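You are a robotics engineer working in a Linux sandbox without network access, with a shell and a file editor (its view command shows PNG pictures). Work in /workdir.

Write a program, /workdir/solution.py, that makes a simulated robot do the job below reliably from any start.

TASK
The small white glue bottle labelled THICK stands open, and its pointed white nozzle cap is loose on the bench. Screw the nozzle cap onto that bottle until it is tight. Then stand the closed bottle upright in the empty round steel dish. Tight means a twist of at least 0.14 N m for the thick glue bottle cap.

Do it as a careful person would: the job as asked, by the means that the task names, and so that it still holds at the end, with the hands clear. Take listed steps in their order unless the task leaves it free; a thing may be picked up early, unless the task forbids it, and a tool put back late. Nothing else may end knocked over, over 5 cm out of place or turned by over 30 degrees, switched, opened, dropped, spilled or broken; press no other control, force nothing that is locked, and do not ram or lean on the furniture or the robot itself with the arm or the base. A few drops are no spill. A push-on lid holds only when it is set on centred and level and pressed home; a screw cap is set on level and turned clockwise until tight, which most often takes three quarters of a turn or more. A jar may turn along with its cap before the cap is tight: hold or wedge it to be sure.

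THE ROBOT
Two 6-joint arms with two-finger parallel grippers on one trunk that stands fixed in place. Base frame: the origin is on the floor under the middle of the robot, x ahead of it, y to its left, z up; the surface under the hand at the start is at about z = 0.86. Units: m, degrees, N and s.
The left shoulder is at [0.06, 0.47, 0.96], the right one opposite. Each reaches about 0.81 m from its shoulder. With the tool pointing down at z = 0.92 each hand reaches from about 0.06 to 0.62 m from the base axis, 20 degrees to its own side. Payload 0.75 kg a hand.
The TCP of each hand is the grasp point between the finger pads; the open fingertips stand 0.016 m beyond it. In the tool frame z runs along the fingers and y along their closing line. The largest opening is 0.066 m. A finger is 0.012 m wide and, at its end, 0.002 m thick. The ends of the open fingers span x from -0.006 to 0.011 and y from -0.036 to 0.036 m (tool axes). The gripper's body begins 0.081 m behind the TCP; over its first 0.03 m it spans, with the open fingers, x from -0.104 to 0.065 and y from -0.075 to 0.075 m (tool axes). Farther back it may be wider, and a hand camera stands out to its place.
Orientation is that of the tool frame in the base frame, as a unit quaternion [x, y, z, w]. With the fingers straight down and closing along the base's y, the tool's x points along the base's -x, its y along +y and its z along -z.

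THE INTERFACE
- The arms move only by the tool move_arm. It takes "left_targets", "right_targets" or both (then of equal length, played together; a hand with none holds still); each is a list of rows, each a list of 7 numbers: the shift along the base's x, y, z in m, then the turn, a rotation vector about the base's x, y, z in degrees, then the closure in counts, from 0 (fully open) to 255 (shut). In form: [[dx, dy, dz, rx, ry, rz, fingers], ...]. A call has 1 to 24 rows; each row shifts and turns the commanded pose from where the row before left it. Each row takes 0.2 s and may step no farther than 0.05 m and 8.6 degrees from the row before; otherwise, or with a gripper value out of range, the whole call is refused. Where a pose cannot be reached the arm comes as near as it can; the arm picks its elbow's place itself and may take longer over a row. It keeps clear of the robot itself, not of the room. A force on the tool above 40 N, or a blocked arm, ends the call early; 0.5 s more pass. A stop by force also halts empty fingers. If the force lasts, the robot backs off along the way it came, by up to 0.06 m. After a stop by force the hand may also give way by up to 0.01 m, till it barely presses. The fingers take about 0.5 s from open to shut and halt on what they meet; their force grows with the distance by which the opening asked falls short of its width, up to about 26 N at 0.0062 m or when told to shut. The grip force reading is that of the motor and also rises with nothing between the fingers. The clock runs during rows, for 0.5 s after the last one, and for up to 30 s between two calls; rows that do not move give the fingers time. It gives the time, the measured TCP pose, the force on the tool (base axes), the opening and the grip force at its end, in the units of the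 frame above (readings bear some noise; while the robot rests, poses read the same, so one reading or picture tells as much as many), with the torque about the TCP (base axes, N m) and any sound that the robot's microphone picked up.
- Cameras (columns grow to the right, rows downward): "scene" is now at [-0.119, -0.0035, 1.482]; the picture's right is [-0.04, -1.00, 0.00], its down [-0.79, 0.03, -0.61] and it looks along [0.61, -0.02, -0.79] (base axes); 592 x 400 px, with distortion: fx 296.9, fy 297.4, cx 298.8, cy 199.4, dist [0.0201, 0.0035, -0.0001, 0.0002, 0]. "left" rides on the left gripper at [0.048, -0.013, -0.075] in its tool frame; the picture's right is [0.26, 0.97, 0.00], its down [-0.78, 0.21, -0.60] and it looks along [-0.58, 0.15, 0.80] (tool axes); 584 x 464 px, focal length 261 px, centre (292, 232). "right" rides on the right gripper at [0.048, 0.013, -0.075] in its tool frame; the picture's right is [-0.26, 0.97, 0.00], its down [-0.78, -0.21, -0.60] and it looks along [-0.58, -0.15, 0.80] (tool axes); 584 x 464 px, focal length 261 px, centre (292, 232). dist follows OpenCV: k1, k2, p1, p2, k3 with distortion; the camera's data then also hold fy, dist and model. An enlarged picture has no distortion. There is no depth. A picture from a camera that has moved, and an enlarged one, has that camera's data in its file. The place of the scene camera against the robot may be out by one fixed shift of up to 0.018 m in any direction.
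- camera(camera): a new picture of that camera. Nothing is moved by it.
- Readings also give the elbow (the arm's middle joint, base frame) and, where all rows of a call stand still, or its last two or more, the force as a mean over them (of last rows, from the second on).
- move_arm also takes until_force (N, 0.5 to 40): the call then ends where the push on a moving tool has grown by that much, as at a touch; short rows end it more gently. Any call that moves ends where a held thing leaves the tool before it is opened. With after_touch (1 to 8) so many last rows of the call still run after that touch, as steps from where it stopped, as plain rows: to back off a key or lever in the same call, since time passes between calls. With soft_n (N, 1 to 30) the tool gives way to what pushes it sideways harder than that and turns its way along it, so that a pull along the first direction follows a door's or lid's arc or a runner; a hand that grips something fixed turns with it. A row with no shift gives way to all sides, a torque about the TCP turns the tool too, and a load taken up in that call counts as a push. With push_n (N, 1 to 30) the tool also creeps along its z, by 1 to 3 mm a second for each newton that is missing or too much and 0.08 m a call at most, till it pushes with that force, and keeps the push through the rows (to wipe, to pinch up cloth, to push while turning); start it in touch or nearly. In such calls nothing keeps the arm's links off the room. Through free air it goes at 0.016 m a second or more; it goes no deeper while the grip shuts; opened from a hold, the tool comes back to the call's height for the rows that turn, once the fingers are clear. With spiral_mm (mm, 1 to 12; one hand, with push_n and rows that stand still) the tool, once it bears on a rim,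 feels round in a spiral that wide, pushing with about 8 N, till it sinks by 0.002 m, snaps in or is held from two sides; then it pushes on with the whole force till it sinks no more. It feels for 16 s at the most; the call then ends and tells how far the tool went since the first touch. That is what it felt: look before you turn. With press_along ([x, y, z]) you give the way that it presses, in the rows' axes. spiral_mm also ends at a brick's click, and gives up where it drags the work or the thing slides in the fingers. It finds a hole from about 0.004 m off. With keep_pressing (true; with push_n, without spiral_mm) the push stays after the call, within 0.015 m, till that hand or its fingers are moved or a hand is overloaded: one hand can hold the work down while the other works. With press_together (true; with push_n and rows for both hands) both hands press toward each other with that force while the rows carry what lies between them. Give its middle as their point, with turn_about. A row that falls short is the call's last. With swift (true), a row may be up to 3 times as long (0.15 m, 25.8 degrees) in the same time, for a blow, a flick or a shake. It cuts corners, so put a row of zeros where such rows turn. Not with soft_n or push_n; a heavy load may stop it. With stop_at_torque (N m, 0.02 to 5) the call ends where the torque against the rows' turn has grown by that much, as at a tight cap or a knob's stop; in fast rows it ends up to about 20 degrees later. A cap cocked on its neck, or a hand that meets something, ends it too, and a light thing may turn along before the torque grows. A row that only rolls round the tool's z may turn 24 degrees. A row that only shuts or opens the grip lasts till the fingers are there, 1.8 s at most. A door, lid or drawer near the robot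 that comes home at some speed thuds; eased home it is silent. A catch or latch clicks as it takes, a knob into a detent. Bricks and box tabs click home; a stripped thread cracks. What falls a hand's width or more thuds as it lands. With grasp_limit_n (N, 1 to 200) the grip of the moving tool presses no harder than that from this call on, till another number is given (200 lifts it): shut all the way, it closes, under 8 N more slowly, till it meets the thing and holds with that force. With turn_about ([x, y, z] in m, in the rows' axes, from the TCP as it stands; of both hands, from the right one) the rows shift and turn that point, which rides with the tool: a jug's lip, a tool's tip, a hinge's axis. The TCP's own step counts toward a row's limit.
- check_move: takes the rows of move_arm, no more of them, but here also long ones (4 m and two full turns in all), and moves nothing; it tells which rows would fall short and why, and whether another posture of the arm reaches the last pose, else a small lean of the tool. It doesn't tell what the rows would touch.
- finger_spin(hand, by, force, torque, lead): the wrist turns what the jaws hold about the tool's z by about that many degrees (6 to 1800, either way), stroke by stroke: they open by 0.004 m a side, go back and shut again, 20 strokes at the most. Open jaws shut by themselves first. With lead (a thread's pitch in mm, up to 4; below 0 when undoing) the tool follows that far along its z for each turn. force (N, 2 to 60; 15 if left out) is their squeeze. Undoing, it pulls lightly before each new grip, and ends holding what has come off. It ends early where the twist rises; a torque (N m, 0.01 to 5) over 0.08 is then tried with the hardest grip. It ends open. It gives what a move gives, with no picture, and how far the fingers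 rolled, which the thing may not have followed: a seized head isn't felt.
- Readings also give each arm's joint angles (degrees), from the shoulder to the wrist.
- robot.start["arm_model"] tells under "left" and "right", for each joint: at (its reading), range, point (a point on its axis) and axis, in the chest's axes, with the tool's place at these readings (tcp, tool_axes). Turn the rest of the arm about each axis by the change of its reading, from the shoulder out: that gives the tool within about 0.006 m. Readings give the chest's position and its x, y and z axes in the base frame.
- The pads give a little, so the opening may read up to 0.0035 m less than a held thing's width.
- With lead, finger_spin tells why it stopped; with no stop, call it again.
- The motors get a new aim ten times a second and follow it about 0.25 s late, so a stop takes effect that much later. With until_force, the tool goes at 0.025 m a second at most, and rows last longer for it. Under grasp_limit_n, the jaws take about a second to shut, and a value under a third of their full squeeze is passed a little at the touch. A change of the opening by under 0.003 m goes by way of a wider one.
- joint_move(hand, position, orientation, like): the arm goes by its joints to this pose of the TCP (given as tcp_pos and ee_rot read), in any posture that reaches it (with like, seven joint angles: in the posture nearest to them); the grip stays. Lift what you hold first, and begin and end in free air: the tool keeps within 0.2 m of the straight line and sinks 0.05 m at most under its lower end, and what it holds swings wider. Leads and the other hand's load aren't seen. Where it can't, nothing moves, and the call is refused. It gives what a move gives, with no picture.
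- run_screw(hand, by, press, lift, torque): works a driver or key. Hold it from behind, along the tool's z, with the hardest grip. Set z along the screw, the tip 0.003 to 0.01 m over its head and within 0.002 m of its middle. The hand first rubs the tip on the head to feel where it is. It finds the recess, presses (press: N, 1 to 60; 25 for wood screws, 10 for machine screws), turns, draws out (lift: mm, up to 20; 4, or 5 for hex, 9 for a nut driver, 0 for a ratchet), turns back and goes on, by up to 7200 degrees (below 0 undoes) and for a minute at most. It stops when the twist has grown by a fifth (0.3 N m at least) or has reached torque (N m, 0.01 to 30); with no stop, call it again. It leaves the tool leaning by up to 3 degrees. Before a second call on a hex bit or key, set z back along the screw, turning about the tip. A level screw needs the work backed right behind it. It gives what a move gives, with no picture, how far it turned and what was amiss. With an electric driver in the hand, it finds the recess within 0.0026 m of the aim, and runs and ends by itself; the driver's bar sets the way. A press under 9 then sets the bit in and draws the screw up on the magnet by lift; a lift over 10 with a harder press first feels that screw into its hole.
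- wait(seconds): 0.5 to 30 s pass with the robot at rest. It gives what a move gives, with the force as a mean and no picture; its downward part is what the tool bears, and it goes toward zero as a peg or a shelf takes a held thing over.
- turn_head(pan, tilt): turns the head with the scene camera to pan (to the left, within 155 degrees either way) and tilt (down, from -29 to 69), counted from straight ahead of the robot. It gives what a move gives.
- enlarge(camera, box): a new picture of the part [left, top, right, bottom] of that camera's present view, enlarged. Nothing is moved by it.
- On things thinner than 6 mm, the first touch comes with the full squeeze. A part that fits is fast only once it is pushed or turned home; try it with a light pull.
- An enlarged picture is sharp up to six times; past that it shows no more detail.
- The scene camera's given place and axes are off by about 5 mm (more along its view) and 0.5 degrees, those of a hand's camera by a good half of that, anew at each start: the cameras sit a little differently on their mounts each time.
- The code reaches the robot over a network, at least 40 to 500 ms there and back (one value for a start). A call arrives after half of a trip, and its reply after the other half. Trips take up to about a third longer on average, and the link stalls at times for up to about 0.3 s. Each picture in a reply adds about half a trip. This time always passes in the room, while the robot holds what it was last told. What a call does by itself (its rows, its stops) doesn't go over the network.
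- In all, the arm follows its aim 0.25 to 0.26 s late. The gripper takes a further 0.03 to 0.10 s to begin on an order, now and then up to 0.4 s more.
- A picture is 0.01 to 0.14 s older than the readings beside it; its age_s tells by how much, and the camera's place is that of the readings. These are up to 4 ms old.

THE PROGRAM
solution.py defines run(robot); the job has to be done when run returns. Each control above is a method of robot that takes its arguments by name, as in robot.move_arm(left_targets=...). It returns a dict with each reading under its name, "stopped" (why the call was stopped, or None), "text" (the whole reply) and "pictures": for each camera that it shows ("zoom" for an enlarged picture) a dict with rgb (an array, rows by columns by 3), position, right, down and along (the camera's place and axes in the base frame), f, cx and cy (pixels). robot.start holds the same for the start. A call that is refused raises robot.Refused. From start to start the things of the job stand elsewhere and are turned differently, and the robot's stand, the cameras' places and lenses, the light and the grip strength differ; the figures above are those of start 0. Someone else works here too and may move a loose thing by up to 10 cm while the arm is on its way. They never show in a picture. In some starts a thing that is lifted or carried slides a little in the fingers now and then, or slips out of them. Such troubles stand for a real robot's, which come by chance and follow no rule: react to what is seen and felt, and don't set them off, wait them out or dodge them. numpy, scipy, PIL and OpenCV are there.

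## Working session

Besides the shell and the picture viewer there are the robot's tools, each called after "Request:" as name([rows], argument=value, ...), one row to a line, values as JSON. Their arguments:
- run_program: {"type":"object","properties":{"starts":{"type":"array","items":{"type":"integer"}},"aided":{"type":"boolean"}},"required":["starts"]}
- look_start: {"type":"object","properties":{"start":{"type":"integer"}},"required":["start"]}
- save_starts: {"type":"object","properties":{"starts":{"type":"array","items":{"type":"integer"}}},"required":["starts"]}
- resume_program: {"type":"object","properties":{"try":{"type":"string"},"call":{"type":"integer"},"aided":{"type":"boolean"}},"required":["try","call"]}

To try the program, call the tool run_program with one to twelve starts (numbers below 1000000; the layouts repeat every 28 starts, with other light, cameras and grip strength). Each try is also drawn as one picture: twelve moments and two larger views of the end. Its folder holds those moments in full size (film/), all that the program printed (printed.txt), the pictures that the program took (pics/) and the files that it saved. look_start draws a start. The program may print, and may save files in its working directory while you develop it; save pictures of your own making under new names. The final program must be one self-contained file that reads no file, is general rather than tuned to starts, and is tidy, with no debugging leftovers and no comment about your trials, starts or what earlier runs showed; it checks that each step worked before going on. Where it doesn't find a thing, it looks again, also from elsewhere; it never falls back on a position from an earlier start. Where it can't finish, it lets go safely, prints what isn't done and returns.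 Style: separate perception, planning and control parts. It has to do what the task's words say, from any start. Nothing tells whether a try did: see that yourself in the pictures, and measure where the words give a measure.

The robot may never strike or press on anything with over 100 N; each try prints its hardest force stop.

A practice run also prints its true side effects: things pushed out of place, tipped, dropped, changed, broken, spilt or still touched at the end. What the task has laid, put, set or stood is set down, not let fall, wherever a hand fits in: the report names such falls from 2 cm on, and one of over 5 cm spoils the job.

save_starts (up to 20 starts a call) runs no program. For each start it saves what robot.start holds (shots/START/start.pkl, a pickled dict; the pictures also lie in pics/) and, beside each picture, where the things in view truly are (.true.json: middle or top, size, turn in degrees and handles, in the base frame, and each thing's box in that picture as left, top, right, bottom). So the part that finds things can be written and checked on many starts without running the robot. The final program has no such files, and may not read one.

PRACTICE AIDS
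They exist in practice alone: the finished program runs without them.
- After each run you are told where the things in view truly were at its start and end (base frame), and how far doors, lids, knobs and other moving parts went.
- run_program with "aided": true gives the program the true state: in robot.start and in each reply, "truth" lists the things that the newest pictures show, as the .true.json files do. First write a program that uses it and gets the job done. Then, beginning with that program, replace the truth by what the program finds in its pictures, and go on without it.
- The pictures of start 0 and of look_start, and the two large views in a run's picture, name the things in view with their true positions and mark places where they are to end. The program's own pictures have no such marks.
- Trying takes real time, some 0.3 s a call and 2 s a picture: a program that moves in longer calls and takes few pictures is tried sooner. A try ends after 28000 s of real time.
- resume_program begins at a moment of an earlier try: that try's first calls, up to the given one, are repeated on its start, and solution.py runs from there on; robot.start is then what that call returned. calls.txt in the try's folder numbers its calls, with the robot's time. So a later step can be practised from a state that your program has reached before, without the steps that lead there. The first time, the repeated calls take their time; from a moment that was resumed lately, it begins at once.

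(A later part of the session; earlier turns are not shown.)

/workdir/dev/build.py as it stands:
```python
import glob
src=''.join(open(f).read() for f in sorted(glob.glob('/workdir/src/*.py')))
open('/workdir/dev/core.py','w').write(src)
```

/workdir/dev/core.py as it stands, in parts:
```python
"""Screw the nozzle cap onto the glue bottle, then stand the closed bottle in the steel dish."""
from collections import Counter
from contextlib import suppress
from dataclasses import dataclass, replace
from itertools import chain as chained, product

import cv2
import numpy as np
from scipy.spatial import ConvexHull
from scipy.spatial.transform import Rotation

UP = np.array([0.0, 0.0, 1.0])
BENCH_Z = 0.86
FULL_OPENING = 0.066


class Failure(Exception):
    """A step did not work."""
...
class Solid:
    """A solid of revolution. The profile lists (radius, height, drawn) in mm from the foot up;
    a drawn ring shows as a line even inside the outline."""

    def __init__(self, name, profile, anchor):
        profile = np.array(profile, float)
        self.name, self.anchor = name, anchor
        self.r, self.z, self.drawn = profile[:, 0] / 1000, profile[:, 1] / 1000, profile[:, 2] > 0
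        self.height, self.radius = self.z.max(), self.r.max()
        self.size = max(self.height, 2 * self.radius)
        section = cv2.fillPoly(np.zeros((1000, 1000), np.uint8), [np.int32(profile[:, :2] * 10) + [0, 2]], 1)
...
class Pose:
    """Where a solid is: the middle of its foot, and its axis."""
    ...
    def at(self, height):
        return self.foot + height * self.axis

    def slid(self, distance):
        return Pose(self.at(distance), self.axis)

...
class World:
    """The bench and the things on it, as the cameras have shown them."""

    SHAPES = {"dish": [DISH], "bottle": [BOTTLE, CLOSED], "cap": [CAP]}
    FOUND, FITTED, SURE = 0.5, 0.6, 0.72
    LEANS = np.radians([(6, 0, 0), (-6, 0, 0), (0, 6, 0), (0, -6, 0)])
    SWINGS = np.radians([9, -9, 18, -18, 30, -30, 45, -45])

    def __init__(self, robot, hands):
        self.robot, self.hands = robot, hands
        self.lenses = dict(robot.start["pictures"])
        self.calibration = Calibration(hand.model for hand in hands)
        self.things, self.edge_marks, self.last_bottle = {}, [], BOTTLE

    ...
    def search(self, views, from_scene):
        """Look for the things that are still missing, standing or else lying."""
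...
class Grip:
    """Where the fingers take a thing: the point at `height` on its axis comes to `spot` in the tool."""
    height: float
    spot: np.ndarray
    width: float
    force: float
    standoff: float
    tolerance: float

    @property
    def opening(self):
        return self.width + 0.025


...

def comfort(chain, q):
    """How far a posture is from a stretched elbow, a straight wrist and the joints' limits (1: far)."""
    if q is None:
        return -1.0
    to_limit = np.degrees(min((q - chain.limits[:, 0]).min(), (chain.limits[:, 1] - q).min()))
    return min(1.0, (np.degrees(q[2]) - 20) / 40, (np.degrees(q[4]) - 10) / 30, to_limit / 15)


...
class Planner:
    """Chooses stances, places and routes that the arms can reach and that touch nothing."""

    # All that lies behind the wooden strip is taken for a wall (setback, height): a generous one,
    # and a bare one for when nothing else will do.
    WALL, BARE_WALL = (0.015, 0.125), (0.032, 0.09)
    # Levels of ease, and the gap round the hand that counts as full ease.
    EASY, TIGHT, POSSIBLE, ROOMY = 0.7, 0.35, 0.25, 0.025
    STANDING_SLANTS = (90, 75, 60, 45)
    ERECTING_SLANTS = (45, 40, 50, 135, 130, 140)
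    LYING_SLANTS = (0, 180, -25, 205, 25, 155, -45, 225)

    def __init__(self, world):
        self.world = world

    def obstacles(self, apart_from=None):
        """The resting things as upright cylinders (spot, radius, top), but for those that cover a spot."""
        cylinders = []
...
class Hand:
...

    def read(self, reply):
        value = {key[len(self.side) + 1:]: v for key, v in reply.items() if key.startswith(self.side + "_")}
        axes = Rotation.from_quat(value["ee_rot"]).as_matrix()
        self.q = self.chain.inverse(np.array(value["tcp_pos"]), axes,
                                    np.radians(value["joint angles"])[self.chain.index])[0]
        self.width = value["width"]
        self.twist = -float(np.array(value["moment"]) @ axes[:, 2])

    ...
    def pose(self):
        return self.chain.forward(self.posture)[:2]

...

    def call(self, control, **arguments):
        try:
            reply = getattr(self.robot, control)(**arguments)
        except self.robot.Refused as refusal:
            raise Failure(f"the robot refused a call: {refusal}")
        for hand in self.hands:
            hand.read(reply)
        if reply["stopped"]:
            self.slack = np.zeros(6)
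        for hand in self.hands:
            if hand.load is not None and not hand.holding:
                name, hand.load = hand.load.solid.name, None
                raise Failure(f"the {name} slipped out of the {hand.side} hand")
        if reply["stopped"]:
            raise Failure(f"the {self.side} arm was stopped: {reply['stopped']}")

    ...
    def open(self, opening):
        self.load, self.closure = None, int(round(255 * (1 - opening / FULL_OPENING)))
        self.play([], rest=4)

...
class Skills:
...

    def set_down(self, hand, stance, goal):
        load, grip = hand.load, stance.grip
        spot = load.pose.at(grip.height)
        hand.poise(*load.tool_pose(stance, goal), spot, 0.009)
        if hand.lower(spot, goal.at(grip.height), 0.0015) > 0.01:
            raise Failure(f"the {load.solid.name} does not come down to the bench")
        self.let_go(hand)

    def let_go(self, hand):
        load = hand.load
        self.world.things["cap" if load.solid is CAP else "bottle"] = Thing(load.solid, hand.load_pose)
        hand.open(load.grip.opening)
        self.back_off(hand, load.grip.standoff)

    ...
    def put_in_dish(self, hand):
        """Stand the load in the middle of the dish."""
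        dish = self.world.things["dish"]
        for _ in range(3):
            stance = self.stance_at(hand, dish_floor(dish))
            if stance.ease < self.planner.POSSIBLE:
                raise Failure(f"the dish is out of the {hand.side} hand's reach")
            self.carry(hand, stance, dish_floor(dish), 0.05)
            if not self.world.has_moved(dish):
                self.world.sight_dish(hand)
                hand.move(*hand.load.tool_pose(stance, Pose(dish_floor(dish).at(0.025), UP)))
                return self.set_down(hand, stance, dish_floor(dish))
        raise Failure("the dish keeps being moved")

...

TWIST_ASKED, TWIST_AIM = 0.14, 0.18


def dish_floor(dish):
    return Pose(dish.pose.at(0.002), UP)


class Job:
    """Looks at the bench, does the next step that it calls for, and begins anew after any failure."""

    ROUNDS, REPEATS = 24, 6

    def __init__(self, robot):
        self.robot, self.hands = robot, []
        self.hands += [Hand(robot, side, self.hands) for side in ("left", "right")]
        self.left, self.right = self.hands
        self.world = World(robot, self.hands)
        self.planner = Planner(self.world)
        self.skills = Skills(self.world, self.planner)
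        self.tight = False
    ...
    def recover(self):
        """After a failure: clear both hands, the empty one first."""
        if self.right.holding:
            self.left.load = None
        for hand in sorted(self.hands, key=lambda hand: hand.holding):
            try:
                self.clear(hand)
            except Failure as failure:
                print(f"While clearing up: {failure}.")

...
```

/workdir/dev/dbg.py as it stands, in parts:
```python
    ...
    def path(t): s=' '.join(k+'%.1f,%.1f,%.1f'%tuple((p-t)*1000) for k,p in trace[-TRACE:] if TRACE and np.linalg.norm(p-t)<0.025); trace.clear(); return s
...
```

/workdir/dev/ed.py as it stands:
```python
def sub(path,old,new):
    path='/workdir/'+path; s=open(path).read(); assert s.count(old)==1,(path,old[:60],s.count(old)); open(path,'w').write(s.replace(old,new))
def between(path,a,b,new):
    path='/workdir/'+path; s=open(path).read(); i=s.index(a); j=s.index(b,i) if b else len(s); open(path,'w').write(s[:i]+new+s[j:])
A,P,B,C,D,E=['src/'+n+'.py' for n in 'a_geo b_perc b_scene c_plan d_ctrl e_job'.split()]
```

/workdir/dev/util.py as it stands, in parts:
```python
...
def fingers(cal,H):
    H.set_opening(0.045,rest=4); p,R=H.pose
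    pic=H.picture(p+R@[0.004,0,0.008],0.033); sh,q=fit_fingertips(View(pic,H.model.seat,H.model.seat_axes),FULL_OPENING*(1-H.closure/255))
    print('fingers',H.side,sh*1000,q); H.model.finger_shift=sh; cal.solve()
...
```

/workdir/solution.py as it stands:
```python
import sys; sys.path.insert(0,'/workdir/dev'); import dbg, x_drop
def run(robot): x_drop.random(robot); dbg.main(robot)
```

Request:
run_program(starts=[123,124,125,126,127,128,129,130,131,140], aided=true)

```text
start 123: the program ran to its end; ended at 387 s after 243 calls; force stops 0; side effects: none; picture: runs/044_start123/film.png
truly, at the start (base frame, m): thick glue bottle middle [0.405, -0.127, 0.889], turned -73.0 degrees; screw dish top [0.267, 0.115, 0.862], turned 100.0 degrees; steel screw dish middle [0.267, 0.115, 0.869], turned 100.0 degrees; thick glue bottle cap middle [0.35, -0.18, 0.881], turned -90.0 degrees; green battery middle [0.51, -0.185, 0.887], turned -90.0 degrees; black spare pickup middle [0.54, -0.26, 0.873], turned -90.0 degrees; bass thumbwheel middle [0.661, 0.062, 0.971], turned to 0.0 degrees (shut 0.0, open 360.0); pickup selector switch middle [0.6, 0.266, 0.967], turned to -0.0 degrees (shut -22.0, open 22.0); soldering iron middle [0.641, -0.385, 0.904], turned 0.0 degrees; tailpiece middle [0.7, -0.06, 0.966], turned to -0.0 degrees (shut 0.0, open 110.0); soldering iron stand middle [0.63, -0.385, 0.889], turned -90.0 degrees
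truly, at the end (base frame, m): thick glue bottle middle [0.274, 0.107, 0.893], turned -58.0 degrees; screw dish top [0.272, 0.105, 0.862], turned 96.0 degrees; pickup screw middle [0.51, 0.472, 0.865], turned -90.0 degrees; pickup screw middle [0.51, 0.442, 0.865], turned -90.0 degrees; guitar bridge middle [0.545, 0.435, 0.869], turned -10.0 degrees; felt oil pad middle [0.535, 0.63, 0.877], turned -90.0 degrees; thick glue bottle cap middle [0.274, 0.107, 0.935], turned 111.0 degrees; steel screw dish middle [0.272, 0.105, 0.869], turned 96.0 degrees; black spare pickup middle [0.54, -0.26, 0.873], turned -90.0 degrees; soldering iron middle [0.641, -0.385, 0.904], turned 0.0 degrees; green buffing compound bar middle [0.603, 0.382, 0.871], turned -84.0 degrees; soldering iron cord middle [0.61, -0.525, 0.868]; green battery middle [0.51, -0.185, 0.887], turned -90.0 degrees; old toothbrush middle [0.615, 0.53, 0.871], turned -88.0 degrees; pickup selector switch middle [0.6, 0.266, 0.967], turned to -0.0 degrees (shut -22.0, open 22.0); soldering iron stand middle [0.63, -0.385, 0.889], turned -90.0 degrees
truly, parts that move: bass thumbwheel turns from 0 (shut) to 360 (open) degrees: 0 at the start, 0 to 0 on the way, 0 at the end; pickup selector switch turns from -22 (shut) to 22 (open) degrees: -0 at the start, -0 to -0 on the way, -0 at the end; tailpiece turns from 0 (shut) to 110 (open) degrees: -0 at the start, -0 to -0 on the way, -0 at the end; top tool chest drawer slides from 0 (shut) to 375 (open) mm: 0 at the start, 0 to 0 on the way, 0 at the end; treble thumbwheel turns from 0 (shut) to 360 (open) degrees: 0 at the start, 0 to 0 on the way, 0 at the end; neck volume knob turns from 0 (shut) to 300 (open) degrees: 0 at the start, 0 to 0 on the way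, 0 at the end
The cap is turned to a twist of 0.22 N m.
Beginning anew: the closed bottle slipped out of the left hand.
Done: the bottle is closed tight and stands in the dish.
calls 243 real 472 s cpu 48

start 124: the program ran to its end; ended at 870 s after 478 calls; force stops 0; side effects: none; picture: runs/044_start124/film.png
truly, at the start (base frame, m): thick glue bottle middle [0.517, -0.003, 0.889], turned 86.0 degrees; screw dish top [0.439, 0.199, 0.862], turned -120.0 degrees; steel screw dish middle [0.439, 0.199, 0.869], turned -120.0 degrees; thick glue bottle cap middle [0.45, -0.08, 0.881], turned -90.0 degrees; green battery middle [0.61, -0.085, 0.887], turned -90.0 degrees; black spare pickup middle [0.64, -0.16, 0.873], turned -90.0 degrees; pickup selector switch middle [0.7, 0.366, 0.967], turned to -0.0 degrees (shut -22.0, open 22.0)
truly, at the end (base frame, m): thick glue bottle middle [0.441, 0.197, 0.893], turned -76.0 degrees; screw dish top [0.439, 0.198, 0.862], turned -120.0 degrees; thick glue bottle cap middle [0.441, 0.197, 0.935], turned 20.0 degrees; pickup screw middle [0.61, 0.542, 0.865], turned -90.0 degrees; steel screw dish middle [0.439, 0.198, 0.869], turned -120.0 degrees; pickup screw middle [0.61, 0.572, 0.865], turned -90.0 degrees; guitar bridge middle [0.645, 0.535, 0.869], turned -10.0 degrees; pickup selector switch middle [0.7, 0.366, 0.967], turned to -0.0 degrees (shut -22.0, open 22.0); green buffing compound bar middle [0.703, 0.482, 0.871], turned -84.0 degrees; soldering iron cord middle [0.71, -0.425, 0.868]; felt oil pad middle [0.635, 0.73, 0.877], turned -90.0 degrees; spare volume pot middle [0.664, -0.675, 0.873], turned -90.0 degrees
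truly, parts that move: pickup selector switch turns from -22 (shut) to 22 (open) degrees: -0 at the start, -0 to -0 on the way, -0 at the end; tailpiece turns from 0 (shut) to 110 (open) degrees: -0 at the start, -0 to -0 on the way, -0 at the end; bass thumbwheel turns from 0 (shut) to 360 (open) degrees: 0 at the start, 0 to 0 on the way, 0 at the end; treble thumbwheel turns from 0 (shut) to 360 (open) degrees: 0 at the start, 0 to 0 on the way, 0 at the end; neck volume knob turns from 0 (shut) to 300 (open) degrees: 0 at the start, 0 to 0 on the way, 0 at the end; top tool chest drawer slides from 0 (shut) to 375 (open) mm: 0 at the start, 0 to 0 on the way, 0 at the end; second tool chest drawer slides from 0 (shut) to 375 (open) mm: 0 at the start, 0 to 0 on the way, 0 at the end
Beginning anew: there is no room to grip the bottle this way.
Beginning anew: the bottle slipped out of the left hand.
Beginning anew: the cap slipped out of the right hand.
The cap is turned to a twist of 0.25 N m.
Done: the bottle is closed tight and stands in the dish.
calls 478 real 1085 s cpu 152

start 125: the program ran to its end; ended at 444 s after 304 calls; force stops 0; side effects: none; picture: runs/044_start125/film.png
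truly, at the start (base frame, m): thick glue bottle middle [0.263, 0.031, 0.889], turned 10.0 degrees; screw dish top [0.372, 0.296, 0.862], turned 119.0 degrees; thick glue bottle cap middle [0.35, -0.08, 0.881], turned -90.0 degrees; steel screw dish middle [0.372, 0.296, 0.869], turned 119.0 degrees; green battery middle [0.51, -0.085, 0.887], turned -90.0 degrees; black spare pickup middle [0.54, -0.16, 0.873], turned -90.0 degrees; pickup selector switch middle [0.6, 0.366, 0.967], turned to -0.0 degrees (shut -22.0, open 22.0); bass thumbwheel middle [0.661, 0.162, 0.971], turned to 0.0 degrees (shut 0.0, open 360.0); soldering iron middle [0.641, -0.285, 0.904], turned 0.0 degrees; tailpiece middle [0.7, 0.04, 0.966], turned to -0.0 degrees (shut 0.0, open 110.0); gold guitar middle [0.7, 0.448, 0.926], turned -90.0 degrees; treble thumbwheel middle [0.739, 0.165, 0.971], turned to 0.0 degrees (shut 0.0, open 360.0)
truly, at the end (base frame, m): thick glue bottle middle [0.371, 0.295, 0.893], turned -172.0 degrees; screw dish top [0.372, 0.296, 0.862], turned 118.0 degrees; thick glue bottle cap middle [0.371, 0.295, 0.935], turned -85.0 degrees; steel screw dish middle [0.372, 0.296, 0.869], turned 118.0 degrees; pickup screw middle [0.51, 0.541, 0.865], turned -90.0 degrees; pickup screw middle [0.51, 0.571, 0.865], turned -90.0 degrees; guitar bridge middle [0.545, 0.535, 0.869], turned -10.0 degrees; pickup selector switch middle [0.6, 0.366, 0.967], turned to -0.0 degrees (shut -22.0, open 22.0); green buffing compound bar middle [0.603, 0.482, 0.871], turned -84.0 degrees; soldering iron cord middle [0.61, -0.425, 0.868]; felt oil pad middle [0.535, 0.73, 0.877], turned -90.0 degrees; spare volume pot middle [0.564, -0.675, 0.873], turned -90.0 degrees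; soldering iron middle [0.641, -0.285, 0.904], turned 0.0 degrees
truly, parts that move: pickup selector switch turns from -22 (shut) to 22 (open) degrees: -0 at the start, -0 to -0 on the way, -0 at the end; bass thumbwheel turns from 0 (shut) to 360 (open) degrees: 0 at the start, 0 to 0 on the way, 0 at the end; tailpiece turns from 0 (shut) to 110 (open) degrees: -0 at the start, -0 to -0 on the way, -0 at the end; treble thumbwheel turns from 0 (shut) to 360 (open) degrees: 0 at the start, 0 to 0 on the way, 0 at the end; spare pot's shaft turns from 0 (shut) to 300 (open) degrees: 0 at the start, 0 to 0 on the way, 0 at the end; top tool chest drawer slides from 0 (shut) to 375 (open) mm: 0 at the start, 0 to 0 on the way, 0 at the end; neck volume knob turns from 0 (shut) to 300 (open) degrees: 0 at the start, 0 to 0 on the way, 0 at the end
The cap is turned to a twist of 0.29 N m.
Beginning anew: the closed bottle slipped out of the left hand.
Done: the bottle is closed tight and stands in the dish.
calls 304 real 593 s cpu 78

start 126: the program ran to its end; ended at 301 s after 243 calls; force stops 0; side effects: none; picture: runs/044_start126/film.png
truly, at the start (base frame, m): thick glue bottle middle [0.49, 0.053, 0.889], turned 168.0 degrees; screw dish top [0.354, 0.144, 0.862], turned -22.0 degrees; steel screw dish middle [0.354, 0.144, 0.869], turned -22.0 degrees; thick glue bottle cap middle [0.4, -0.08, 0.881], turned -90.0 degrees; green battery middle [0.56, -0.085, 0.887], turned -90.0 degrees; black spare pickup middle [0.59, -0.16, 0.873], turned -90.0 degrees
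truly, at the end (base frame, m): thick glue bottle middle [0.35, 0.145, 0.893], turned 52.0 degrees; screw dish top [0.349, 0.147, 0.862], turned -29.0 degrees; pickup screw middle [0.56, 0.541, 0.865], turned -90.0 degrees; pickup screw middle [0.56, 0.571, 0.865], turned -90.0 degrees; thick glue bottle cap middle [0.35, 0.145, 0.935], turned 119.0 degrees; guitar bridge middle [0.595, 0.535, 0.869], turned -10.0 degrees; steel screw dish middle [0.349, 0.147, 0.869], turned -29.0 degrees; pickup selector switch middle [0.65, 0.366, 0.967], turned to -0.0 degrees (shut -22.0, open 22.0); green buffing compound bar middle [0.653, 0.482, 0.871], turned -84.0 degrees; soldering iron cord middle [0.66, -0.425, 0.868]; spare volume pot middle [0.614, -0.675, 0.873], turned -90.0 degrees; soldering iron middle [0.691, -0.285, 0.904], turned 0.0 degrees
truly, parts that move: pickup selector switch turns from -22 (shut) to 22 (open) degrees: -0 at the start, -0 to -0 on the way, -0 at the end; bass thumbwheel turns from 0 (shut) to 360 (open) degrees: 0 at the start, 0 to 0 on the way, 0 at the end; tailpiece turns from 0 (shut) to 110 (open) degrees: -0 at the start, -0 to -0 on the way, -0 at the end; treble thumbwheel turns from 0 (shut) to 360 (open) degrees: 0 at the start, 0 to 0 on the way, 0 at the end; neck volume knob turns from 0 (shut) to 300 (open) degrees: 0 at the start, 0 to 0 on the way, 0 at the end; top tool chest drawer slides from 0 (shut) to 375 (open) mm: 0 at the start, 0 to 0 on the way, 0 at the end; spare pot's shaft turns from 0 (shut) to 300 (open) degrees: 0 at the start, 0 to 0 on the way, 0 at the end
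Beginning anew: the bottle slipped out of the right hand.
The cap is turned to a twist of 0.35 N m.
Beginning anew: a pose is out of the right hand's reach.
Done: the bottle is closed tight and stands in the dish.
calls 243 real 396 s cpu 23

start 127: the program ran to its end; ended at 339 s after 213 calls; force stops 0; side effects: none; picture: runs/044_start127/film.png
truly, at the start (base frame, m): thick glue bottle middle [0.439, -0.161, 0.889], turned -77.0 degrees; screw dish top [0.375, 0.192, 0.862], turned -81.0 degrees; steel screw dish middle [0.375, 0.192, 0.869], turned -81.0 degrees; thick glue bottle cap middle [0.35, -0.18, 0.881], turned -90.0 degrees; green battery middle [0.51, -0.185, 0.887], turned -90.0 degrees; black spare pickup middle [0.54, -0.26, 0.873], turned -90.0 degrees; soldering iron middle [0.641, -0.385, 0.904], turned 0.0 degrees; soldering iron stand middle [0.63, -0.385, 0.889], turned -90.0 degrees; black test probe middle [0.665, -0.308, 0.868], turned 180.0 degrees; red test probe middle [0.671, -0.286, 0.868], turned 180.0 degrees; soldering iron cord middle [0.61, -0.525, 0.868]; bass thumbwheel middle [0.661, 0.062, 0.971], turned to 0.0 degrees (shut 0.0, open 360.0); pickup selector switch middle [0.6, 0.266, 0.967], turned to -0.0 degrees (shut -22.0, open 22.0); tailpiece middle [0.7, -0.06, 0.966], turned to -0.0 degrees (shut 0.0, open 110.0); brass wool pot middle [0.755, -0.355, 0.879], turned -90.0 degrees
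truly, at the end (base frame, m): thick glue bottle middle [0.365, 0.18, 0.893], turned -53.0 degrees; screw dish top [0.364, 0.177, 0.862], turned -76.0 degrees; pickup screw middle [0.51, 0.471, 0.865], turned -90.0 degrees; pickup screw middle [0.51, 0.441, 0.865], turned -90.0 degrees; thick glue bottle cap middle [0.365, 0.18, 0.935], turned 1.0 degrees; guitar bridge middle [0.545, 0.435, 0.869], turned -10.0 degrees; steel screw dish middle [0.364, 0.177, 0.869], turned -76.0 degrees; felt oil pad middle [0.535, 0.63, 0.877], turned -90.0 degrees; black spare pickup middle [0.54, -0.26, 0.873], turned -90.0 degrees; soldering iron middle [0.641, -0.385, 0.904], turned 0.0 degrees; green buffing compound bar middle [0.603, 0.382, 0.871], turned -84.0 degrees; soldering iron cord middle [0.61, -0.525, 0.868]; green battery middle [0.51, -0.185, 0.887], turned -90.0 degrees; old toothbrush middle [0.615, 0.53, 0.871], turned -88.0 degrees; pickup selector switch middle [0.6, 0.266, 0.967], turned to -0.0 degrees (shut -22.0, open 22.0); soldering iron stand middle [0.63, -0.385, 0.889], turned -90.0 degrees
truly, parts that move: bass thumbwheel turns from 0 (shut) to 360 (open) degrees: 0 at the start, 0 to 0 on the way, 0 at the end; pickup selector switch turns from -22 (shut) to 22 (open) degrees: -0 at the start, -0 to -0 on the way, -0 at the end; tailpiece turns from 0 (shut) to 110 (open) degrees: -0 at the start, -0 to -0 on the way, -0 at the end; treble thumbwheel turns from 0 (shut) to 360 (open) degrees: 0 at the start, 0 to 0 on the way, 0 at the end; neck volume knob turns from 0 (shut) to 300 (open) degrees: 0 at the start, 0 to 0 on the way, 0 at the end; top tool chest drawer slides from 0 (shut) to 375 (open) mm: 0 at the start, 0 to 0 on the way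, 0 at the end
Beginning anew: the bottle has been moved.
The cap is turned to a twist of 0.37 N m.
Beginning anew: the closed bottle slipped out of the right hand.
Done: the bottle is closed tight and stands in the dish.
calls 213 real 419 s cpu 45

start 128: the program ran to its end; ended at 400 s after 287 calls; force stops 0; side effects: none; picture: runs/044_start128/film.png
truly, at the start (base frame, m): thick glue bottle middle [0.401, -0.075, 0.889], turned -176.0 degrees; screw dish top [0.315, 0.068, 0.862], turned -175.0 degrees; thick glue bottle cap middle [0.35, -0.13, 0.881], turned -90.0 degrees; steel screw dish middle [0.315, 0.068, 0.869], turned -175.0 degrees; green battery middle [0.51, -0.135, 0.887], turned -90.0 degrees; black spare pickup middle [0.54, -0.21, 0.873], turned -90.0 degrees; soldering iron middle [0.641, -0.335, 0.904], turned 0.0 degrees; bass thumbwheel middle [0.661, 0.112, 0.971], turned to 0.0 degrees (shut 0.0, open 360.0); soldering iron stand middle [0.63, -0.335, 0.889], turned -90.0 degrees; pickup selector switch middle [0.6, 0.316, 0.967], turned to -0.0 degrees (shut -22.0, open 22.0); black test probe middle [0.665, -0.258, 0.868], turned 180.0 degrees; red test probe middle [0.671, -0.236, 0.868], turned 180.0 degrees; tailpiece middle [0.7, -0.01, 0.966], turned to -0.0 degrees (shut 0.0, open 110.0)
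truly, at the end (base frame, m): thick glue bottle middle [0.314, 0.066, 0.893], turned 156.0 degrees; screw dish top [0.315, 0.068, 0.862], turned -176.0 degrees; pickup screw middle [0.51, 0.492, 0.865], turned -90.0 degrees; pickup screw middle [0.51, 0.522, 0.865], turned -90.0 degrees; guitar bridge middle [0.545, 0.485, 0.869], turned -10.0 degrees; felt oil pad middle [0.535, 0.68, 0.877], turned -90.0 degrees; pickup selector switch middle [0.6, 0.316, 0.967], turned to -0.0 degrees (shut -22.0, open 22.0); green buffing compound bar middle [0.603, 0.432, 0.871], turned -84.0 degrees; soldering iron cord middle [0.61, -0.475, 0.868]; soldering iron middle [0.641, -0.335, 0.904], turned 0.0 degrees; thick glue bottle cap middle [0.314, 0.066, 0.935], turned 66.0 degrees; black spare pickup middle [0.54, -0.21, 0.873], turned -90.0 degrees; old toothbrush middle [0.615, 0.58, 0.871], turned -88.0 degrees; soldering iron stand middle [0.63, -0.335, 0.889], turned -90.0 degrees
truly, parts that move: bass thumbwheel turns from 0 (shut) to 360 (open) degrees: 0 at the start, 0 to 0 on the way, 0 at the end; pickup selector switch turns from -22 (shut) to 22 (open) degrees: -0 at the start, -0 to -0 on the way, -0 at the end; tailpiece turns from 0 (shut) to 110 (open) degrees: -0 at the start, -0 to -0 on the way, -0 at the end; treble thumbwheel turns from 0 (shut) to 360 (open) degrees: 0 at the start, 0 to 0 on the way, 0 at the end; top tool chest drawer slides from 0 (shut) to 375 (open) mm: 0 at the start, 0 to 0 on the way, 0 at the end; neck volume knob turns from 0 (shut) to 300 (open) degrees: 0 at the start, 0 to 0 on the way, 0 at the end
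Beginning anew: the closed bottle slipped out of the right hand.
The cap is turned to a twist of 0.29 N m.
Done: the bottle is closed tight and stands in the dish.
calls 287 real 527 s cpu 52

start 129: the program ran to its end; ended at 476 s after 332 calls; force stops 0; side effects: none; picture: runs/044_start129/film.png
truly, at the start (base frame, m): thick glue bottle middle [0.443, -0.035, 0.889], turned 110.0 degrees; screw dish top [0.449, 0.189, 0.862], turned -118.0 degrees; steel screw dish middle [0.449, 0.189, 0.869], turned -118.0 degrees; thick glue bottle cap middle [0.45, -0.13, 0.881], turned -90.0 degrees; green battery middle [0.61, -0.135, 0.887], turned -90.0 degrees; pickup selector switch middle [0.7, 0.316, 0.967], turned to -0.0 degrees (shut -22.0, open 22.0); black spare pickup middle [0.64, -0.21, 0.873], turned -90.0 degrees
truly, at the end (base frame, m): thick glue bottle middle [0.45, 0.188, 0.893], turned -72.0 degrees; screw dish top [0.45, 0.188, 0.862], turned -118.0 degrees; thick glue bottle cap middle [0.45, 0.188, 0.935], turned 35.0 degrees; pickup screw middle [0.61, 0.491, 0.865], turned -90.0 degrees; pickup screw middle [0.61, 0.521, 0.865], turned -90.0 degrees; steel screw dish middle [0.45, 0.188, 0.869], turned -118.0 degrees; guitar bridge middle [0.645, 0.485, 0.869], turned -10.0 degrees; felt oil pad middle [0.635, 0.68, 0.877], turned -90.0 degrees; pickup selector switch middle [0.7, 0.316, 0.967], turned to -0.0 degrees (shut -22.0, open 22.0); green buffing compound bar middle [0.703, 0.432, 0.871], turned -84.0 degrees; soldering iron cord middle [0.71, -0.475, 0.868]; soldering iron middle [0.741, -0.335, 0.904], turned 0.0 degrees; old toothbrush middle [0.715, 0.58, 0.871], turned -88.0 degrees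; black spare pickup middle [0.64, -0.21, 0.873], turned -90.0 degrees
truly, parts that move: pickup selector switch turns from -22 (shut) to 22 (open) degrees: -0 at the start, -0 to -0 on the way, -0 at the end; bass thumbwheel turns from 0 (shut) to 360 (open) degrees: 0 at the start, 0 to 0 on the way, 0 at the end; tailpiece turns from 0 (shut) to 110 (open) degrees: -0 at the start, -0 to -0 on the way, -0 at the end; treble thumbwheel turns from 0 (shut) to 360 (open) degrees: 0 at the start, 0 to 0 on the way, 0 at the end; neck volume knob turns from 0 (shut) to 300 (open) degrees: 0 at the start, 0 to 0 on the way, 0 at the end; top tool chest drawer slides from 0 (shut) to 375 (open) mm: 0 at the start, 0 to 0 on the way, 0 at the end
Beginning anew: the closed bottle slipped out of the right hand.
The cap is turned to a twist of 0.26 N m.
Done: the bottle is closed tight and stands in the dish.
calls 332 real 587 s cpu 63

start 130: the program ran to its end; ended at 542 s after 349 calls; force stops 0; side effects: none; picture: runs/044_start130/film.png
truly, at the start (base frame, m): thick glue bottle middle [0.541, -0.023, 0.889], turned -45.0 degrees; screw dish top [0.487, 0.073, 0.862], turned 28.0 degrees; thick glue bottle cap middle [0.45, -0.08, 0.881], turned -90.0 degrees; steel screw dish middle [0.487, 0.073, 0.869], turned 28.0 degrees; green battery middle [0.61, -0.085, 0.887], turned -90.0 degrees; black spare pickup middle [0.64, -0.16, 0.873], turned -90.0 degrees; pickup selector switch middle [0.7, 0.366, 0.967], turned to -0.0 degrees (shut -22.0, open 22.0); soldering iron middle [0.741, -0.285, 0.904], turned 0.0 degrees
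truly, at the end (base frame, m): thick glue bottle middle [0.487, 0.072, 0.893], turned 34.0 degrees; screw dish top [0.487, 0.073, 0.862], turned 28.0 degrees; pickup screw middle [0.61, 0.541, 0.865], turned -90.0 degrees; pickup screw middle [0.61, 0.571, 0.865], turned -90.0 degrees; guitar bridge middle [0.645, 0.535, 0.869], turned -10.0 degrees; pickup selector switch middle [0.7, 0.366, 0.967], turned to -0.0 degrees (shut -22.0, open 22.0); green buffing compound bar middle [0.703, 0.482, 0.871], turned -84.0 degrees; soldering iron cord middle [0.71, -0.425, 0.868]; felt oil pad middle [0.635, 0.73, 0.877], turned -90.0 degrees; spare volume pot middle [0.664, -0.675, 0.873], turned -90.0 degrees; thick glue bottle cap middle [0.487, 0.072, 0.935], turned 80.0 degrees
truly, parts that move: pickup selector switch turns from -22 (shut) to 22 (open) degrees: -0 at the start, -0 to -0 on the way, -0 at the end; tailpiece turns from 0 (shut) to 110 (open) degrees: -0 at the start, -0 to -0 on the way, -0 at the end; bass thumbwheel turns from 0 (shut) to 360 (open) degrees: 0 at the start, 0 to 0 on the way, 0 at the end; treble thumbwheel turns from 0 (shut) to 360 (open) degrees: 0 at the start, 0 to 0 on the way, 0 at the end; neck volume knob turns from 0 (shut) to 300 (open) degrees: 0 at the start, 0 to 0 on the way, 0 at the end; top tool chest drawer slides from 0 (shut) to 375 (open) mm: 0 at the start, 0 to 0 on the way, 0 at the end; spare pot's shaft turns from 0 (shut) to 300 (open) degrees: 0 at the start, 0 to 0 on the way, 0 at the end
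Beginning anew: the closed bottle slipped out of the right hand.
The cap is turned to a twist of 0.29 N m.
Done: the bottle is closed tight and stands in the dish.
calls 349 real 641 s cpu 35

start 131: the program ran to its end; ended at 431 s after 319 calls; force stops 0; side effects: none; picture: runs/044_start131/film.png
truly, at the start (base frame, m): thick glue bottle middle [0.42, 0.098, 0.889], turned 150.0 degrees; screw dish top [0.427, 0.244, 0.862], turned 130.0 degrees; thick glue bottle cap middle [0.4, -0.08, 0.881], turned -90.0 degrees; steel screw dish middle [0.427, 0.244, 0.869], turned 130.0 degrees; green battery middle [0.56, -0.085, 0.887], turned -90.0 degrees; black spare pickup middle [0.59, -0.16, 0.873], turned -90.0 degrees; pickup selector switch middle [0.65, 0.366, 0.967], turned to -0.0 degrees (shut -22.0, open 22.0); bass thumbwheel middle [0.711, 0.162, 0.971], turned to 0.0 degrees (shut 0.0, open 360.0)
truly, at the end (base frame, m): thick glue bottle middle [0.429, 0.24, 0.893], turned -5.0 degrees; screw dish top [0.427, 0.243, 0.862], turned 130.0 degrees; thick glue bottle cap middle [0.429, 0.24, 0.935], turned -15.0 degrees; steel screw dish middle [0.427, 0.243, 0.869], turned 130.0 degrees; pickup screw middle [0.56, 0.541, 0.865], turned -90.0 degrees; pickup screw middle [0.56, 0.571, 0.865], turned -90.0 degrees; guitar bridge middle [0.595, 0.535, 0.869], turned -10.0 degrees; pickup selector switch middle [0.65, 0.366, 0.967], turned to -0.0 degrees (shut -22.0, open 22.0); green buffing compound bar middle [0.653, 0.482, 0.871], turned -84.0 degrees; soldering iron cord middle [0.66, -0.425, 0.868]; spare volume pot middle [0.614, -0.675, 0.873], turned -90.0 degrees
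truly, parts that move: pickup selector switch turns from -22 (shut) to 22 (open) degrees: -0 at the start, -0 to -0 on the way, -0 at the end; bass thumbwheel turns from 0 (shut) to 360 (open) degrees: 0 at the start, 0 to 0 on the way, 0 at the end; tailpiece turns from 0 (shut) to 110 (open) degrees: -0 at the start, -0 to -0 on the way, -0 at the end; treble thumbwheel turns from 0 (shut) to 360 (open) degrees: 0 at the start, 0 to 0 on the way, 0 at the end; neck volume knob turns from 0 (shut) to 300 (open) degrees: 0 at the start, 0 to 0 on the way, 0 at the end; top tool chest drawer slides from 0 (shut) to 375 (open) mm: 0 at the start, 0 to 0 on the way, 0 at the end
Beginning anew: the closed bottle slipped out of the right hand.
The cap is turned to a twist of 0.32 N m.
Done: the bottle is closed tight and stands in the dish.
calls 319 real 532 s cpu 33

start 140: the program ran to its end; ended at 200 s after 68 calls; force stops 0; side effects: thick glue tipped; thick glue was dropped, not set down; picture: runs/044_start140/film.png
truly, at the start (base frame, m): thick glue bottle middle [0.504, -0.012, 0.889], turned -3.0 degrees; screw dish top [0.405, -0.066, 0.862], turned -66.0 degrees; thick glue bottle cap middle [0.4, -0.18, 0.881], turned -90.0 degrees; steel screw dish middle [0.405, -0.066, 0.869], turned -66.0 degrees; felt oil pad middle [0.585, 0.63, 0.877], turned -90.0 degrees; green battery middle [0.56, -0.185, 0.887], turned -90.0 degrees; black spare pickup middle [0.59, -0.26, 0.873], turned -90.0 degrees; oil dish middle [0.595, 0.83, 0.874], turned -90.0 degrees; bone nut blank middle [0.635, 0.745, 0.866], turned -82.0 degrees; low E tuning key middle [0.699, 0.745, 0.922], turned to -0.0 degrees (shut 0.0, open 360.0);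 old toothbrush middle [0.665, 0.53, 0.871], turned -88.0 degrees; A tuning key middle [0.699, 0.78, 0.914], turned to -0.0 degrees (shut 0.0, open 360.0); guitar bridge middle [0.595, 0.435, 0.869], turned -10.0 degrees; soldering iron middle [0.691, -0.385, 0.904], turned 0.0 degrees; D tuning key middle [0.699, 0.815, 0.905], turned to -0.0 degrees (shut 0.0, open 360.0); sanding block middle [0.615, 0.92, 0.878], turned -2.0 degrees
truly, at the end (base frame, m): thick glue bottle middle [0.56, -0.142, 0.878], turned -59.0 degrees; screw dish top [0.405, -0.066, 0.862], turned -66.0 degrees; pickup screw middle [0.56, 0.472, 0.865], turned -90.0 degrees; pickup screw middle [0.56, 0.442, 0.865], turned -90.0 degrees; thick glue bottle cap middle [0.4, -0.18, 0.881], turned -90.0 degrees; guitar bridge middle [0.595, 0.435, 0.869], turned -10.0 degrees; felt oil pad middle [0.585, 0.63, 0.877], turned -90.0 degrees; black spare pickup middle [0.59, -0.26, 0.873], turned -90.0 degrees; soldering iron middle [0.691, -0.385, 0.904], turned 0.0 degrees; green buffing compound bar middle [0.653, 0.382, 0.871], turned -84.0 degrees; soldering iron cord middle [0.66, -0.525, 0.868]; green battery middle [0.56, -0.185, 0.887], turned -90.0 degrees; old toothbrush middle [0.665, 0.53, 0.871], turned -88.0 degrees; soldering iron stand middle [0.68, -0.385, 0.889], turned -90.0 degrees
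truly, parts that move: low E tuning key turns from 0 (shut) to 360 (open) degrees: -0 at the start, -0 to -0 on the way, -0 at the end; A tuning key turns from 0 (shut) to 360 (open) degrees: -0 at the start, -0 to -0 on the way, -0 at the end; D tuning key turns from 0 (shut) to 360 (open) degrees: -0 at the start, -0 to -0 on the way, -0 at the end; tailpiece turns from 0 (shut) to 110 (open) degrees: -0 at the start, -0 to -0 on the way, -0 at the end; neck volume knob turns from 0 (shut) to 300 (open) degrees: 0 at the start, 0 to 0 on the way, 0 at the end; bass thumbwheel turns from 0 (shut) to 360 (open) degrees: 0 at the start, 0 to 0 on the way, 0 at the end; treble thumbwheel turns from 0 (shut) to 360 (open) degrees: 0 at the start, 0 to 0 on the way, 0 at the end
Beginning anew: the bottle is not where it was.
Beginning anew: the bottle slipped out of the right hand.
Beginning anew: no hand can move the bottle.
Beginning anew: no hand can move the bottle.
Beginning anew: no hand can move the bottle.
Beginning anew: no hand can move the bottle.
Beginning anew: no hand can move the bottle.
Beginning anew: no hand can move the bottle.
Not done: the cap is not tight and the bottle is not in the dish.
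calls 68 real 342 s cpu 142
```

```bash
cd /workdir; grep -B9 -A14 "FAILURE a pose" runs/044_start126/log.txt | cut -c1-260; grep -h -A3 "DROP" runs/044_start127/log.txt runs/044_start123/log.txt | cut -c1-160
```

```text
[163 t] _stroke 0.355: 1 -2 1 1 -0 -3 3/16.4 6/16.4 -1/16.4 0/16.4 0/16.4 2/16.4 -2/16.4 0/16.4 2/16.4 9/16.4 -2/16.4 -0/16.4 -2/16.4 9/16.4 14/16.4 6/16.4 -2 4 -1 -1 -1 1 -4 1 9 8 -2 10/16.5 21/16.5 16/16.5 16/16.5 21/16.5 25/16.5 25/16.5 26/16.5 46/16.5 37/1
[165 t]   fit cap span 0.013 q 0.76 share 1.00 shift [-1.41 -1.49 -1.26] dtilt 0.6 err [ 9.37  1.33 -1.15] truetilt 35
[168 t197.3] home_in [-0.13  0.7  -0.33]
[169 t]   fit cap span 0.013 q 0.76 share 1.00 shift [ 0.33  0.55 -0.54] dtilt 0.7 err [ 8.73  1.81 -0.72] truetilt 35
[175 t203.6] home_in [ 0.11 -0.26  0.69]
[176 t]   fit cap span 0.013 q 0.74 share 1.00 shift [ 0.71  0.34 -0.58] dtilt 0.1 err [ 9.45  2.15 -1.3 ] truetilt 35
[177 t206.3] shut right w 16.6 f 32.9
[178 t] _grip_cap_anew free:  | q6 86 cap at [2.27 0.93 9.25] axis [-0.01 -0.02 -1.  ] yaw cap 73.0 bot 1.0
[181 t215.7] travel left to [ 294.41  470.   1050.  ] miss [-0.71 -0.8   4.1 ] q [  1. -24. 115.  -1.  89.   1.]
FAILURE a pose is out of the right hand's reach @ move:1246 < put:1379 < put_aside:1641 < close_bottle:1632 < advance:1687 < run:1698
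[183 t223.0] travel right to [356.16 -38.52 957.68] miss [-0.29  0.48 -0.66] q [57. 35. 58. -4. 88. -3.]
[184 t]   fit cap span 0.013 q 0.94 share 0.84 shift [ 1.31 -0.27 -1.16] dtilt 0.6 err [ 9.47  3.26 -1.1 ] truetilt 1
[184 t] sight_load foot [ 3.67  0.86 67.98] axis [-0.02 -0.02 -1.  ] w 16.6
[194 t233.2] lower [ 0.37  0.58 -0.79] <n0.6,0.8,-0.9 n0.5,0.7,-0.8 n0.4,0.6,-0.8 n0.4,0.6,-0.8> tilt 0.7 F [9.0, 14.7, 17.4]
[201 t249.1] travel right to [ 294.41 -470.   1050.  ] miss [-0.47  0.35 -2.03] q [  1. -24. 116.  -3.  90.   2.]
[201 t249.1] --- survey
[204 t] _best_find dish up=True dish 0.95 [362.17 145.17] [0. 0. 1.] err [ 8.17  1.17 -0.25] truetilt 0
[204 t] _best_find bottle up=True closed bottle 0.72 [355.26 -39.29] [0. 0. 1.] err [8.26 1.71 0.  ] truetilt 0
[204 t] transfer left slant 60 ease 0.99 goal [0.36 0.15 0.86] [0. 0. 1.]
[207 t259.3] travel left to [320.94  -4.97 985.07] miss [3.46 0.57 1.13] q [ 64.  19.  84. -12.  49.  25.]
[208 t] _best_find closed bottle up=True None
[209 t]   fit closed bottle span 0.05 q 0.97 share 1.00 shift [-9.64  2.89  0.24] dtilt 2.9 err [-2.05  4.13  0.27] truetilt 0
[209 t] sight mark 11 cost 48 off [ 0.    0.1   0.07 -2.35  0.07 -1.21] err [6.6  9.09 0.16] truetilt 0
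[211 t]   fit closed bottle span 0.015 q 0.92 share 1.00 shift [ 0.59 -0.56 -0.1 ] dtilt 0.2 err [7.14 8.55 0.06] truetilt 0
DROP closed_l foot [328.65  53.56 911.65]
FAILURE the closed bottle slipped out of the right hand @ call:1205 < play:1217 < put:1379 < put_aside:1641 < close_bottle:1632 < advance:1687 < run:1698
[172 t248.7] travel right to [ 237.04 -469.9  1050.  ] miss [-1.79  0.96  2.75] q [  1. -35. 122.  -1.  92.   2.]
[172 t248.7] --- survey
--
DROP closed_dish foot [281.36  58.86 918.47]
FAILURE the closed bottle slipped out of the left hand @ call:1205 < play:1217 < put_in_dish:1410 < deliver:1650 < advance:1689 < run:1698
[198 t290.9] travel left to [ 240.28  470.   1050.  ] miss [-2.16 -1.   -0.59] q [  0. -35. 123.  -1.  93.   0.]
[198 t290.9] --- survey
```

```bash
cd /workdir; grep -B4 "\] lower" runs/044_start126/log.txt | tail -5 | cut -c1-220; grep -B4 "\] lower" runs/039_start46/log.txt | tail -5 | cut -c1-300;  grep "\] lower" runs/039_start47/log.txt | tail -1 | cut -c1-300; grep "\] lower" runs/043_start121/log.txt | tail -1 | cut -c1-300
```

```text
[220 t277.1] travel left to [363.25 144.   948.27] miss [-1.45 -1.26  3.2 ] q [ 36.   9. 106.  36.  51. -72.]
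[221 t]   fit closed bottle span 0.008 q 0.84 share 0.94 shift [ 1.01  0.11 -0.31] dtilt 0.1 err [ 6.76  8.02 -0.6 ] truetilt 0
[221 t] sight_load foot [20.31  0.26 30.94] axis [-0.52 -0.01 -0.86] w 29.3
[222 t] _best_find dish up=True dish 0.85 [362.06 144.06] [0. 0. 1.] err [ 8.06  0.06 -0.25] truetilt 0
[235 t290.2] lower [ 0.17 -0.44 -1.68] <n1.6,-1.3,0.5 n1.2,-1.5,-0.2 n0.7,-0.9,-1.3 n0.2,-0.4,-1.7> tilt 0.6 F [12.7, -7.9, 13.0]
[243 t349.0] travel left to [488.02  78.07 947.41] miss [-0.27  0.88  5.92] q [ 54.  30.  79. -46.  51.  77.]
[244 t]   fit closed bottle span 0.008 q 0.82 share 0.97 shift [ 2.28 -0.39  0.54] dtilt 0.9 err [3.45 6.29 1.46] truetilt 2
[244 t] sight_load foot [25.09  0.13 26.65] axis [-0.71  0.   -0.7 ] w 30.0
[245 t] _best_find dish up=True dish 0.78 [486.06  78.89] [0. 0. 1.] err [-0.94  5.89 -0.25] truetilt 0
[255 t361.6] lower [ 0.75 -0.87  5.  ] <n-0.8,-0.5,5.5 n-0.4,-0.9,5.5 n0.8,-1.3,5.2 n0.9,-1.3,5.1 n1.0,-1.3,5.1 n0.9,-1.1,5.1 n0.8,-0.9,5.0> tilt 1.3 F [11.2, -15.6, 10.8]
[267 t323.4] lower [ 0.27  0.28 -3.07] <n0.4,-0.4,2.4 n1.3,-0.7,2.0 n1.6,-0.9,2.1 n1.9,-1.5,1.4 n1.5,-1.4,1.0 n0.9,-0.8,0.8 n0.4,-0.3,0.1 n0.3,-0.2,-1.2 n0.3,0.3,-3.1> tilt 0.7 F [7.4, -2.5, 11.5]
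[195 t271.5] lower [-0.31 -0.22 -2.53] <n-0.9,0.0,4.5 n0.5,0.5,2.2 n1.4,0.1,1.6 n2.1,-0.6,1.0 n2.1,-0.8,0.9 n1.6,-0.9,0.4 n1.2,-0.8,-0.0 n0.5,-0.1,-1.2 n-0.3,-0.2,-2.5> tilt 0.5 F [8.1, -8.9, 13.3]
```

```bash
cd /workdir; cat > /tmp/e5.py <<'EOF'
import sys; sys.path.insert(0,'/workdir/dev')
from ed import *
sub(A,'''"""Screw the nozzle cap onto the glue bottle, then stand the closed bottle in the steel dish."""
''','''"""Screw the nozzle cap onto the glue bottle, then stand the closed bottle in the steel dish.

The right hand sets the cap on the standing bottle and lifts the bottle by it. The left hand then holds
the body while the cap is turned tight, and a hand that can reach the dish stands the bottle in it.

Perception fits the things' outlines to the pictures, and from these calibrates the arms and cameras.
Planning chooses grips, stances and routes. Control moves the arms and checks each step.
Lengths are in metres and forces in newtons; joint angles are in radians, other angles mostly in degrees.
"""
''')
sub(A,"FULL_OPENING = 0.066\n","FULL_OPENING = 0.066\n# The twist (N m) that counts as tight, and the twist to aim for, as the readings are noisy.\nTWIST_ASKED, TWIST_AIM = 0.14, 0.18\n")
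sub(E,'''TWIST_ASKED, TWIST_AIM = 0.14, 0.18


def dish_floor(dish):
    return Pose(dish.pose.at(0.002), UP)


''','')
sub(C,'''def comfort(chain, q):''','''def dish_floor(dish):
    """The pose of a bottle that stands in the middle of the dish."""
    return dish.pose.slid(0.0035)


def comfort(chain, q):''')
sub(E,"Pose(dish_floor(dish).at(0.025), UP)","dish_floor(dish).slid(0.025)")
sub(A,"    a drawn ring shows as a line even inside the outline.\"\"\"","    a drawn ring shows as a line even inside the outline. The anchor is the height that a picture fixes best.\"\"\"")
sub(C,'''    """Where the fingers take a thing: the point at `height` on its axis comes to `spot` in the tool."""''',
'''    """Where the fingers take a thing: the point at `height` on its axis comes to `spot` in the tool,
    within `tolerance`. The approach begins `standoff` back along the fingers."""''')
sub(B,'''    FOUND, FITTED, SURE = 0.5, 0.6, 0.72
''','''    # The match that a search needs, the quality that a fit needs, and the quality at which no other fit is tried.
    FOUND, FITTED, SURE = 0.5, 0.6, 0.72
''')
sub(C,"    STANDING_SLANTS = (90, 75, 60, 45)\n","    # Slants for keeping a thing upright, for standing a lying thing up, and for keeping it lying.\n    STANDING_SLANTS = (90, 75, 60, 45)\n")
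sub(E,"    ROUNDS, REPEATS = 24, 6\n","    # It gives up after so many rounds, or when one failure has come so many times.\n    ROUNDS, REPEATS = 24, 6\n")
sub(E,'''    def set_down(self, hand, stance, goal):
''','''    def set_down(self, hand, stance, goal):
        """From close above a goal, lower the load till it rests there, and let go."""
''')
sub(E,'''    def let_go(self, hand):
''','''    def let_go(self, hand):
        """Open a hand and draw it back; its load is a thing on the bench again."""
''')
sub(D,'''    def call(self, control, **arguments):
''','''    def call(self, control, **arguments):
        """Call a control of the robot; a refusal, a lost load and a stop are failures."""
''')
sub(D,'''    def read(self, reply):
''','''    def read(self, reply):
        """Take in a reply's readings. The tool's pose is read more finely than the joints, so it refines them."""
''')
sub(E,'''            except Failure as failure:
                print(f"Beginning anew''','''            except (Failure, self.robot.Refused) as failure:
                print(f"Beginning anew''')
EOF
python3 /tmp/e5.py; python3 dev/build.py; awk 'length>120{print FILENAME": "FNR}' src/*.py; python3 - <<'EOF'
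import ast,re,collections
src=open('/workdir/dev/core.py').read(); t=ast.parse(src)
names=set()
for n in ast.walk(t):
    if isinstance(n,(ast.FunctionDef,ast.ClassDef)): names.add(n.name)
    elif isinstance(n,ast.alias): names.add(n.asname or n.name)
    elif isinstance(n,ast.Name) and isinstance(n.ctx,ast.Store): names.add(n.id)
    elif isinstance(n,ast.Attribute) and isinstance(n.ctx,ast.Store): names.add(n.attr)
loads=collections.Counter([n.id for n in ast.walk(t) if isinstance(n,ast.Name) and isinstance(n.ctx,ast.Load)]+[n.attr for n in ast.walk(t) if isinstance(n,ast.Attribute) and isinstance(n.ctx,ast.Load)])
print('never loaded:',[n for n in names if not loads[n]])
for f in ast.walk(t):
    if isinstance(f,ast.FunctionDef):
        st={n.id for n in ast.walk(f) if isinstance(n,ast.Name) and isinstance(n.ctx,ast.Store)}|{a.arg for a in f.args.args}
        ld={n.id for n in ast.walk(f) if isinstance(n,ast.Name) and isinstance(n.ctx,ast.Load)}
        if st-ld-{'_','self'}: print(f.name,st-ld-{'_','self'})
print([l for l in src.split('\n') if re.search(r'truth|open\(.*["\']|trial|debug|start \d|pickle|imwrite',l)]); print(len(src.split('\n')))
EOF
```

```text
never loaded: ['_', '__init__']
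[]
1731
```

```bash
cd /workdir; cp dev/core.py solution.py; mkdir -p bak/src_09 && cp src/*.py solution.py bak/src_09/; md5sum solution.py
```

```text
af19df6e0832442fa50e5ce78274b09d  solution.py
```

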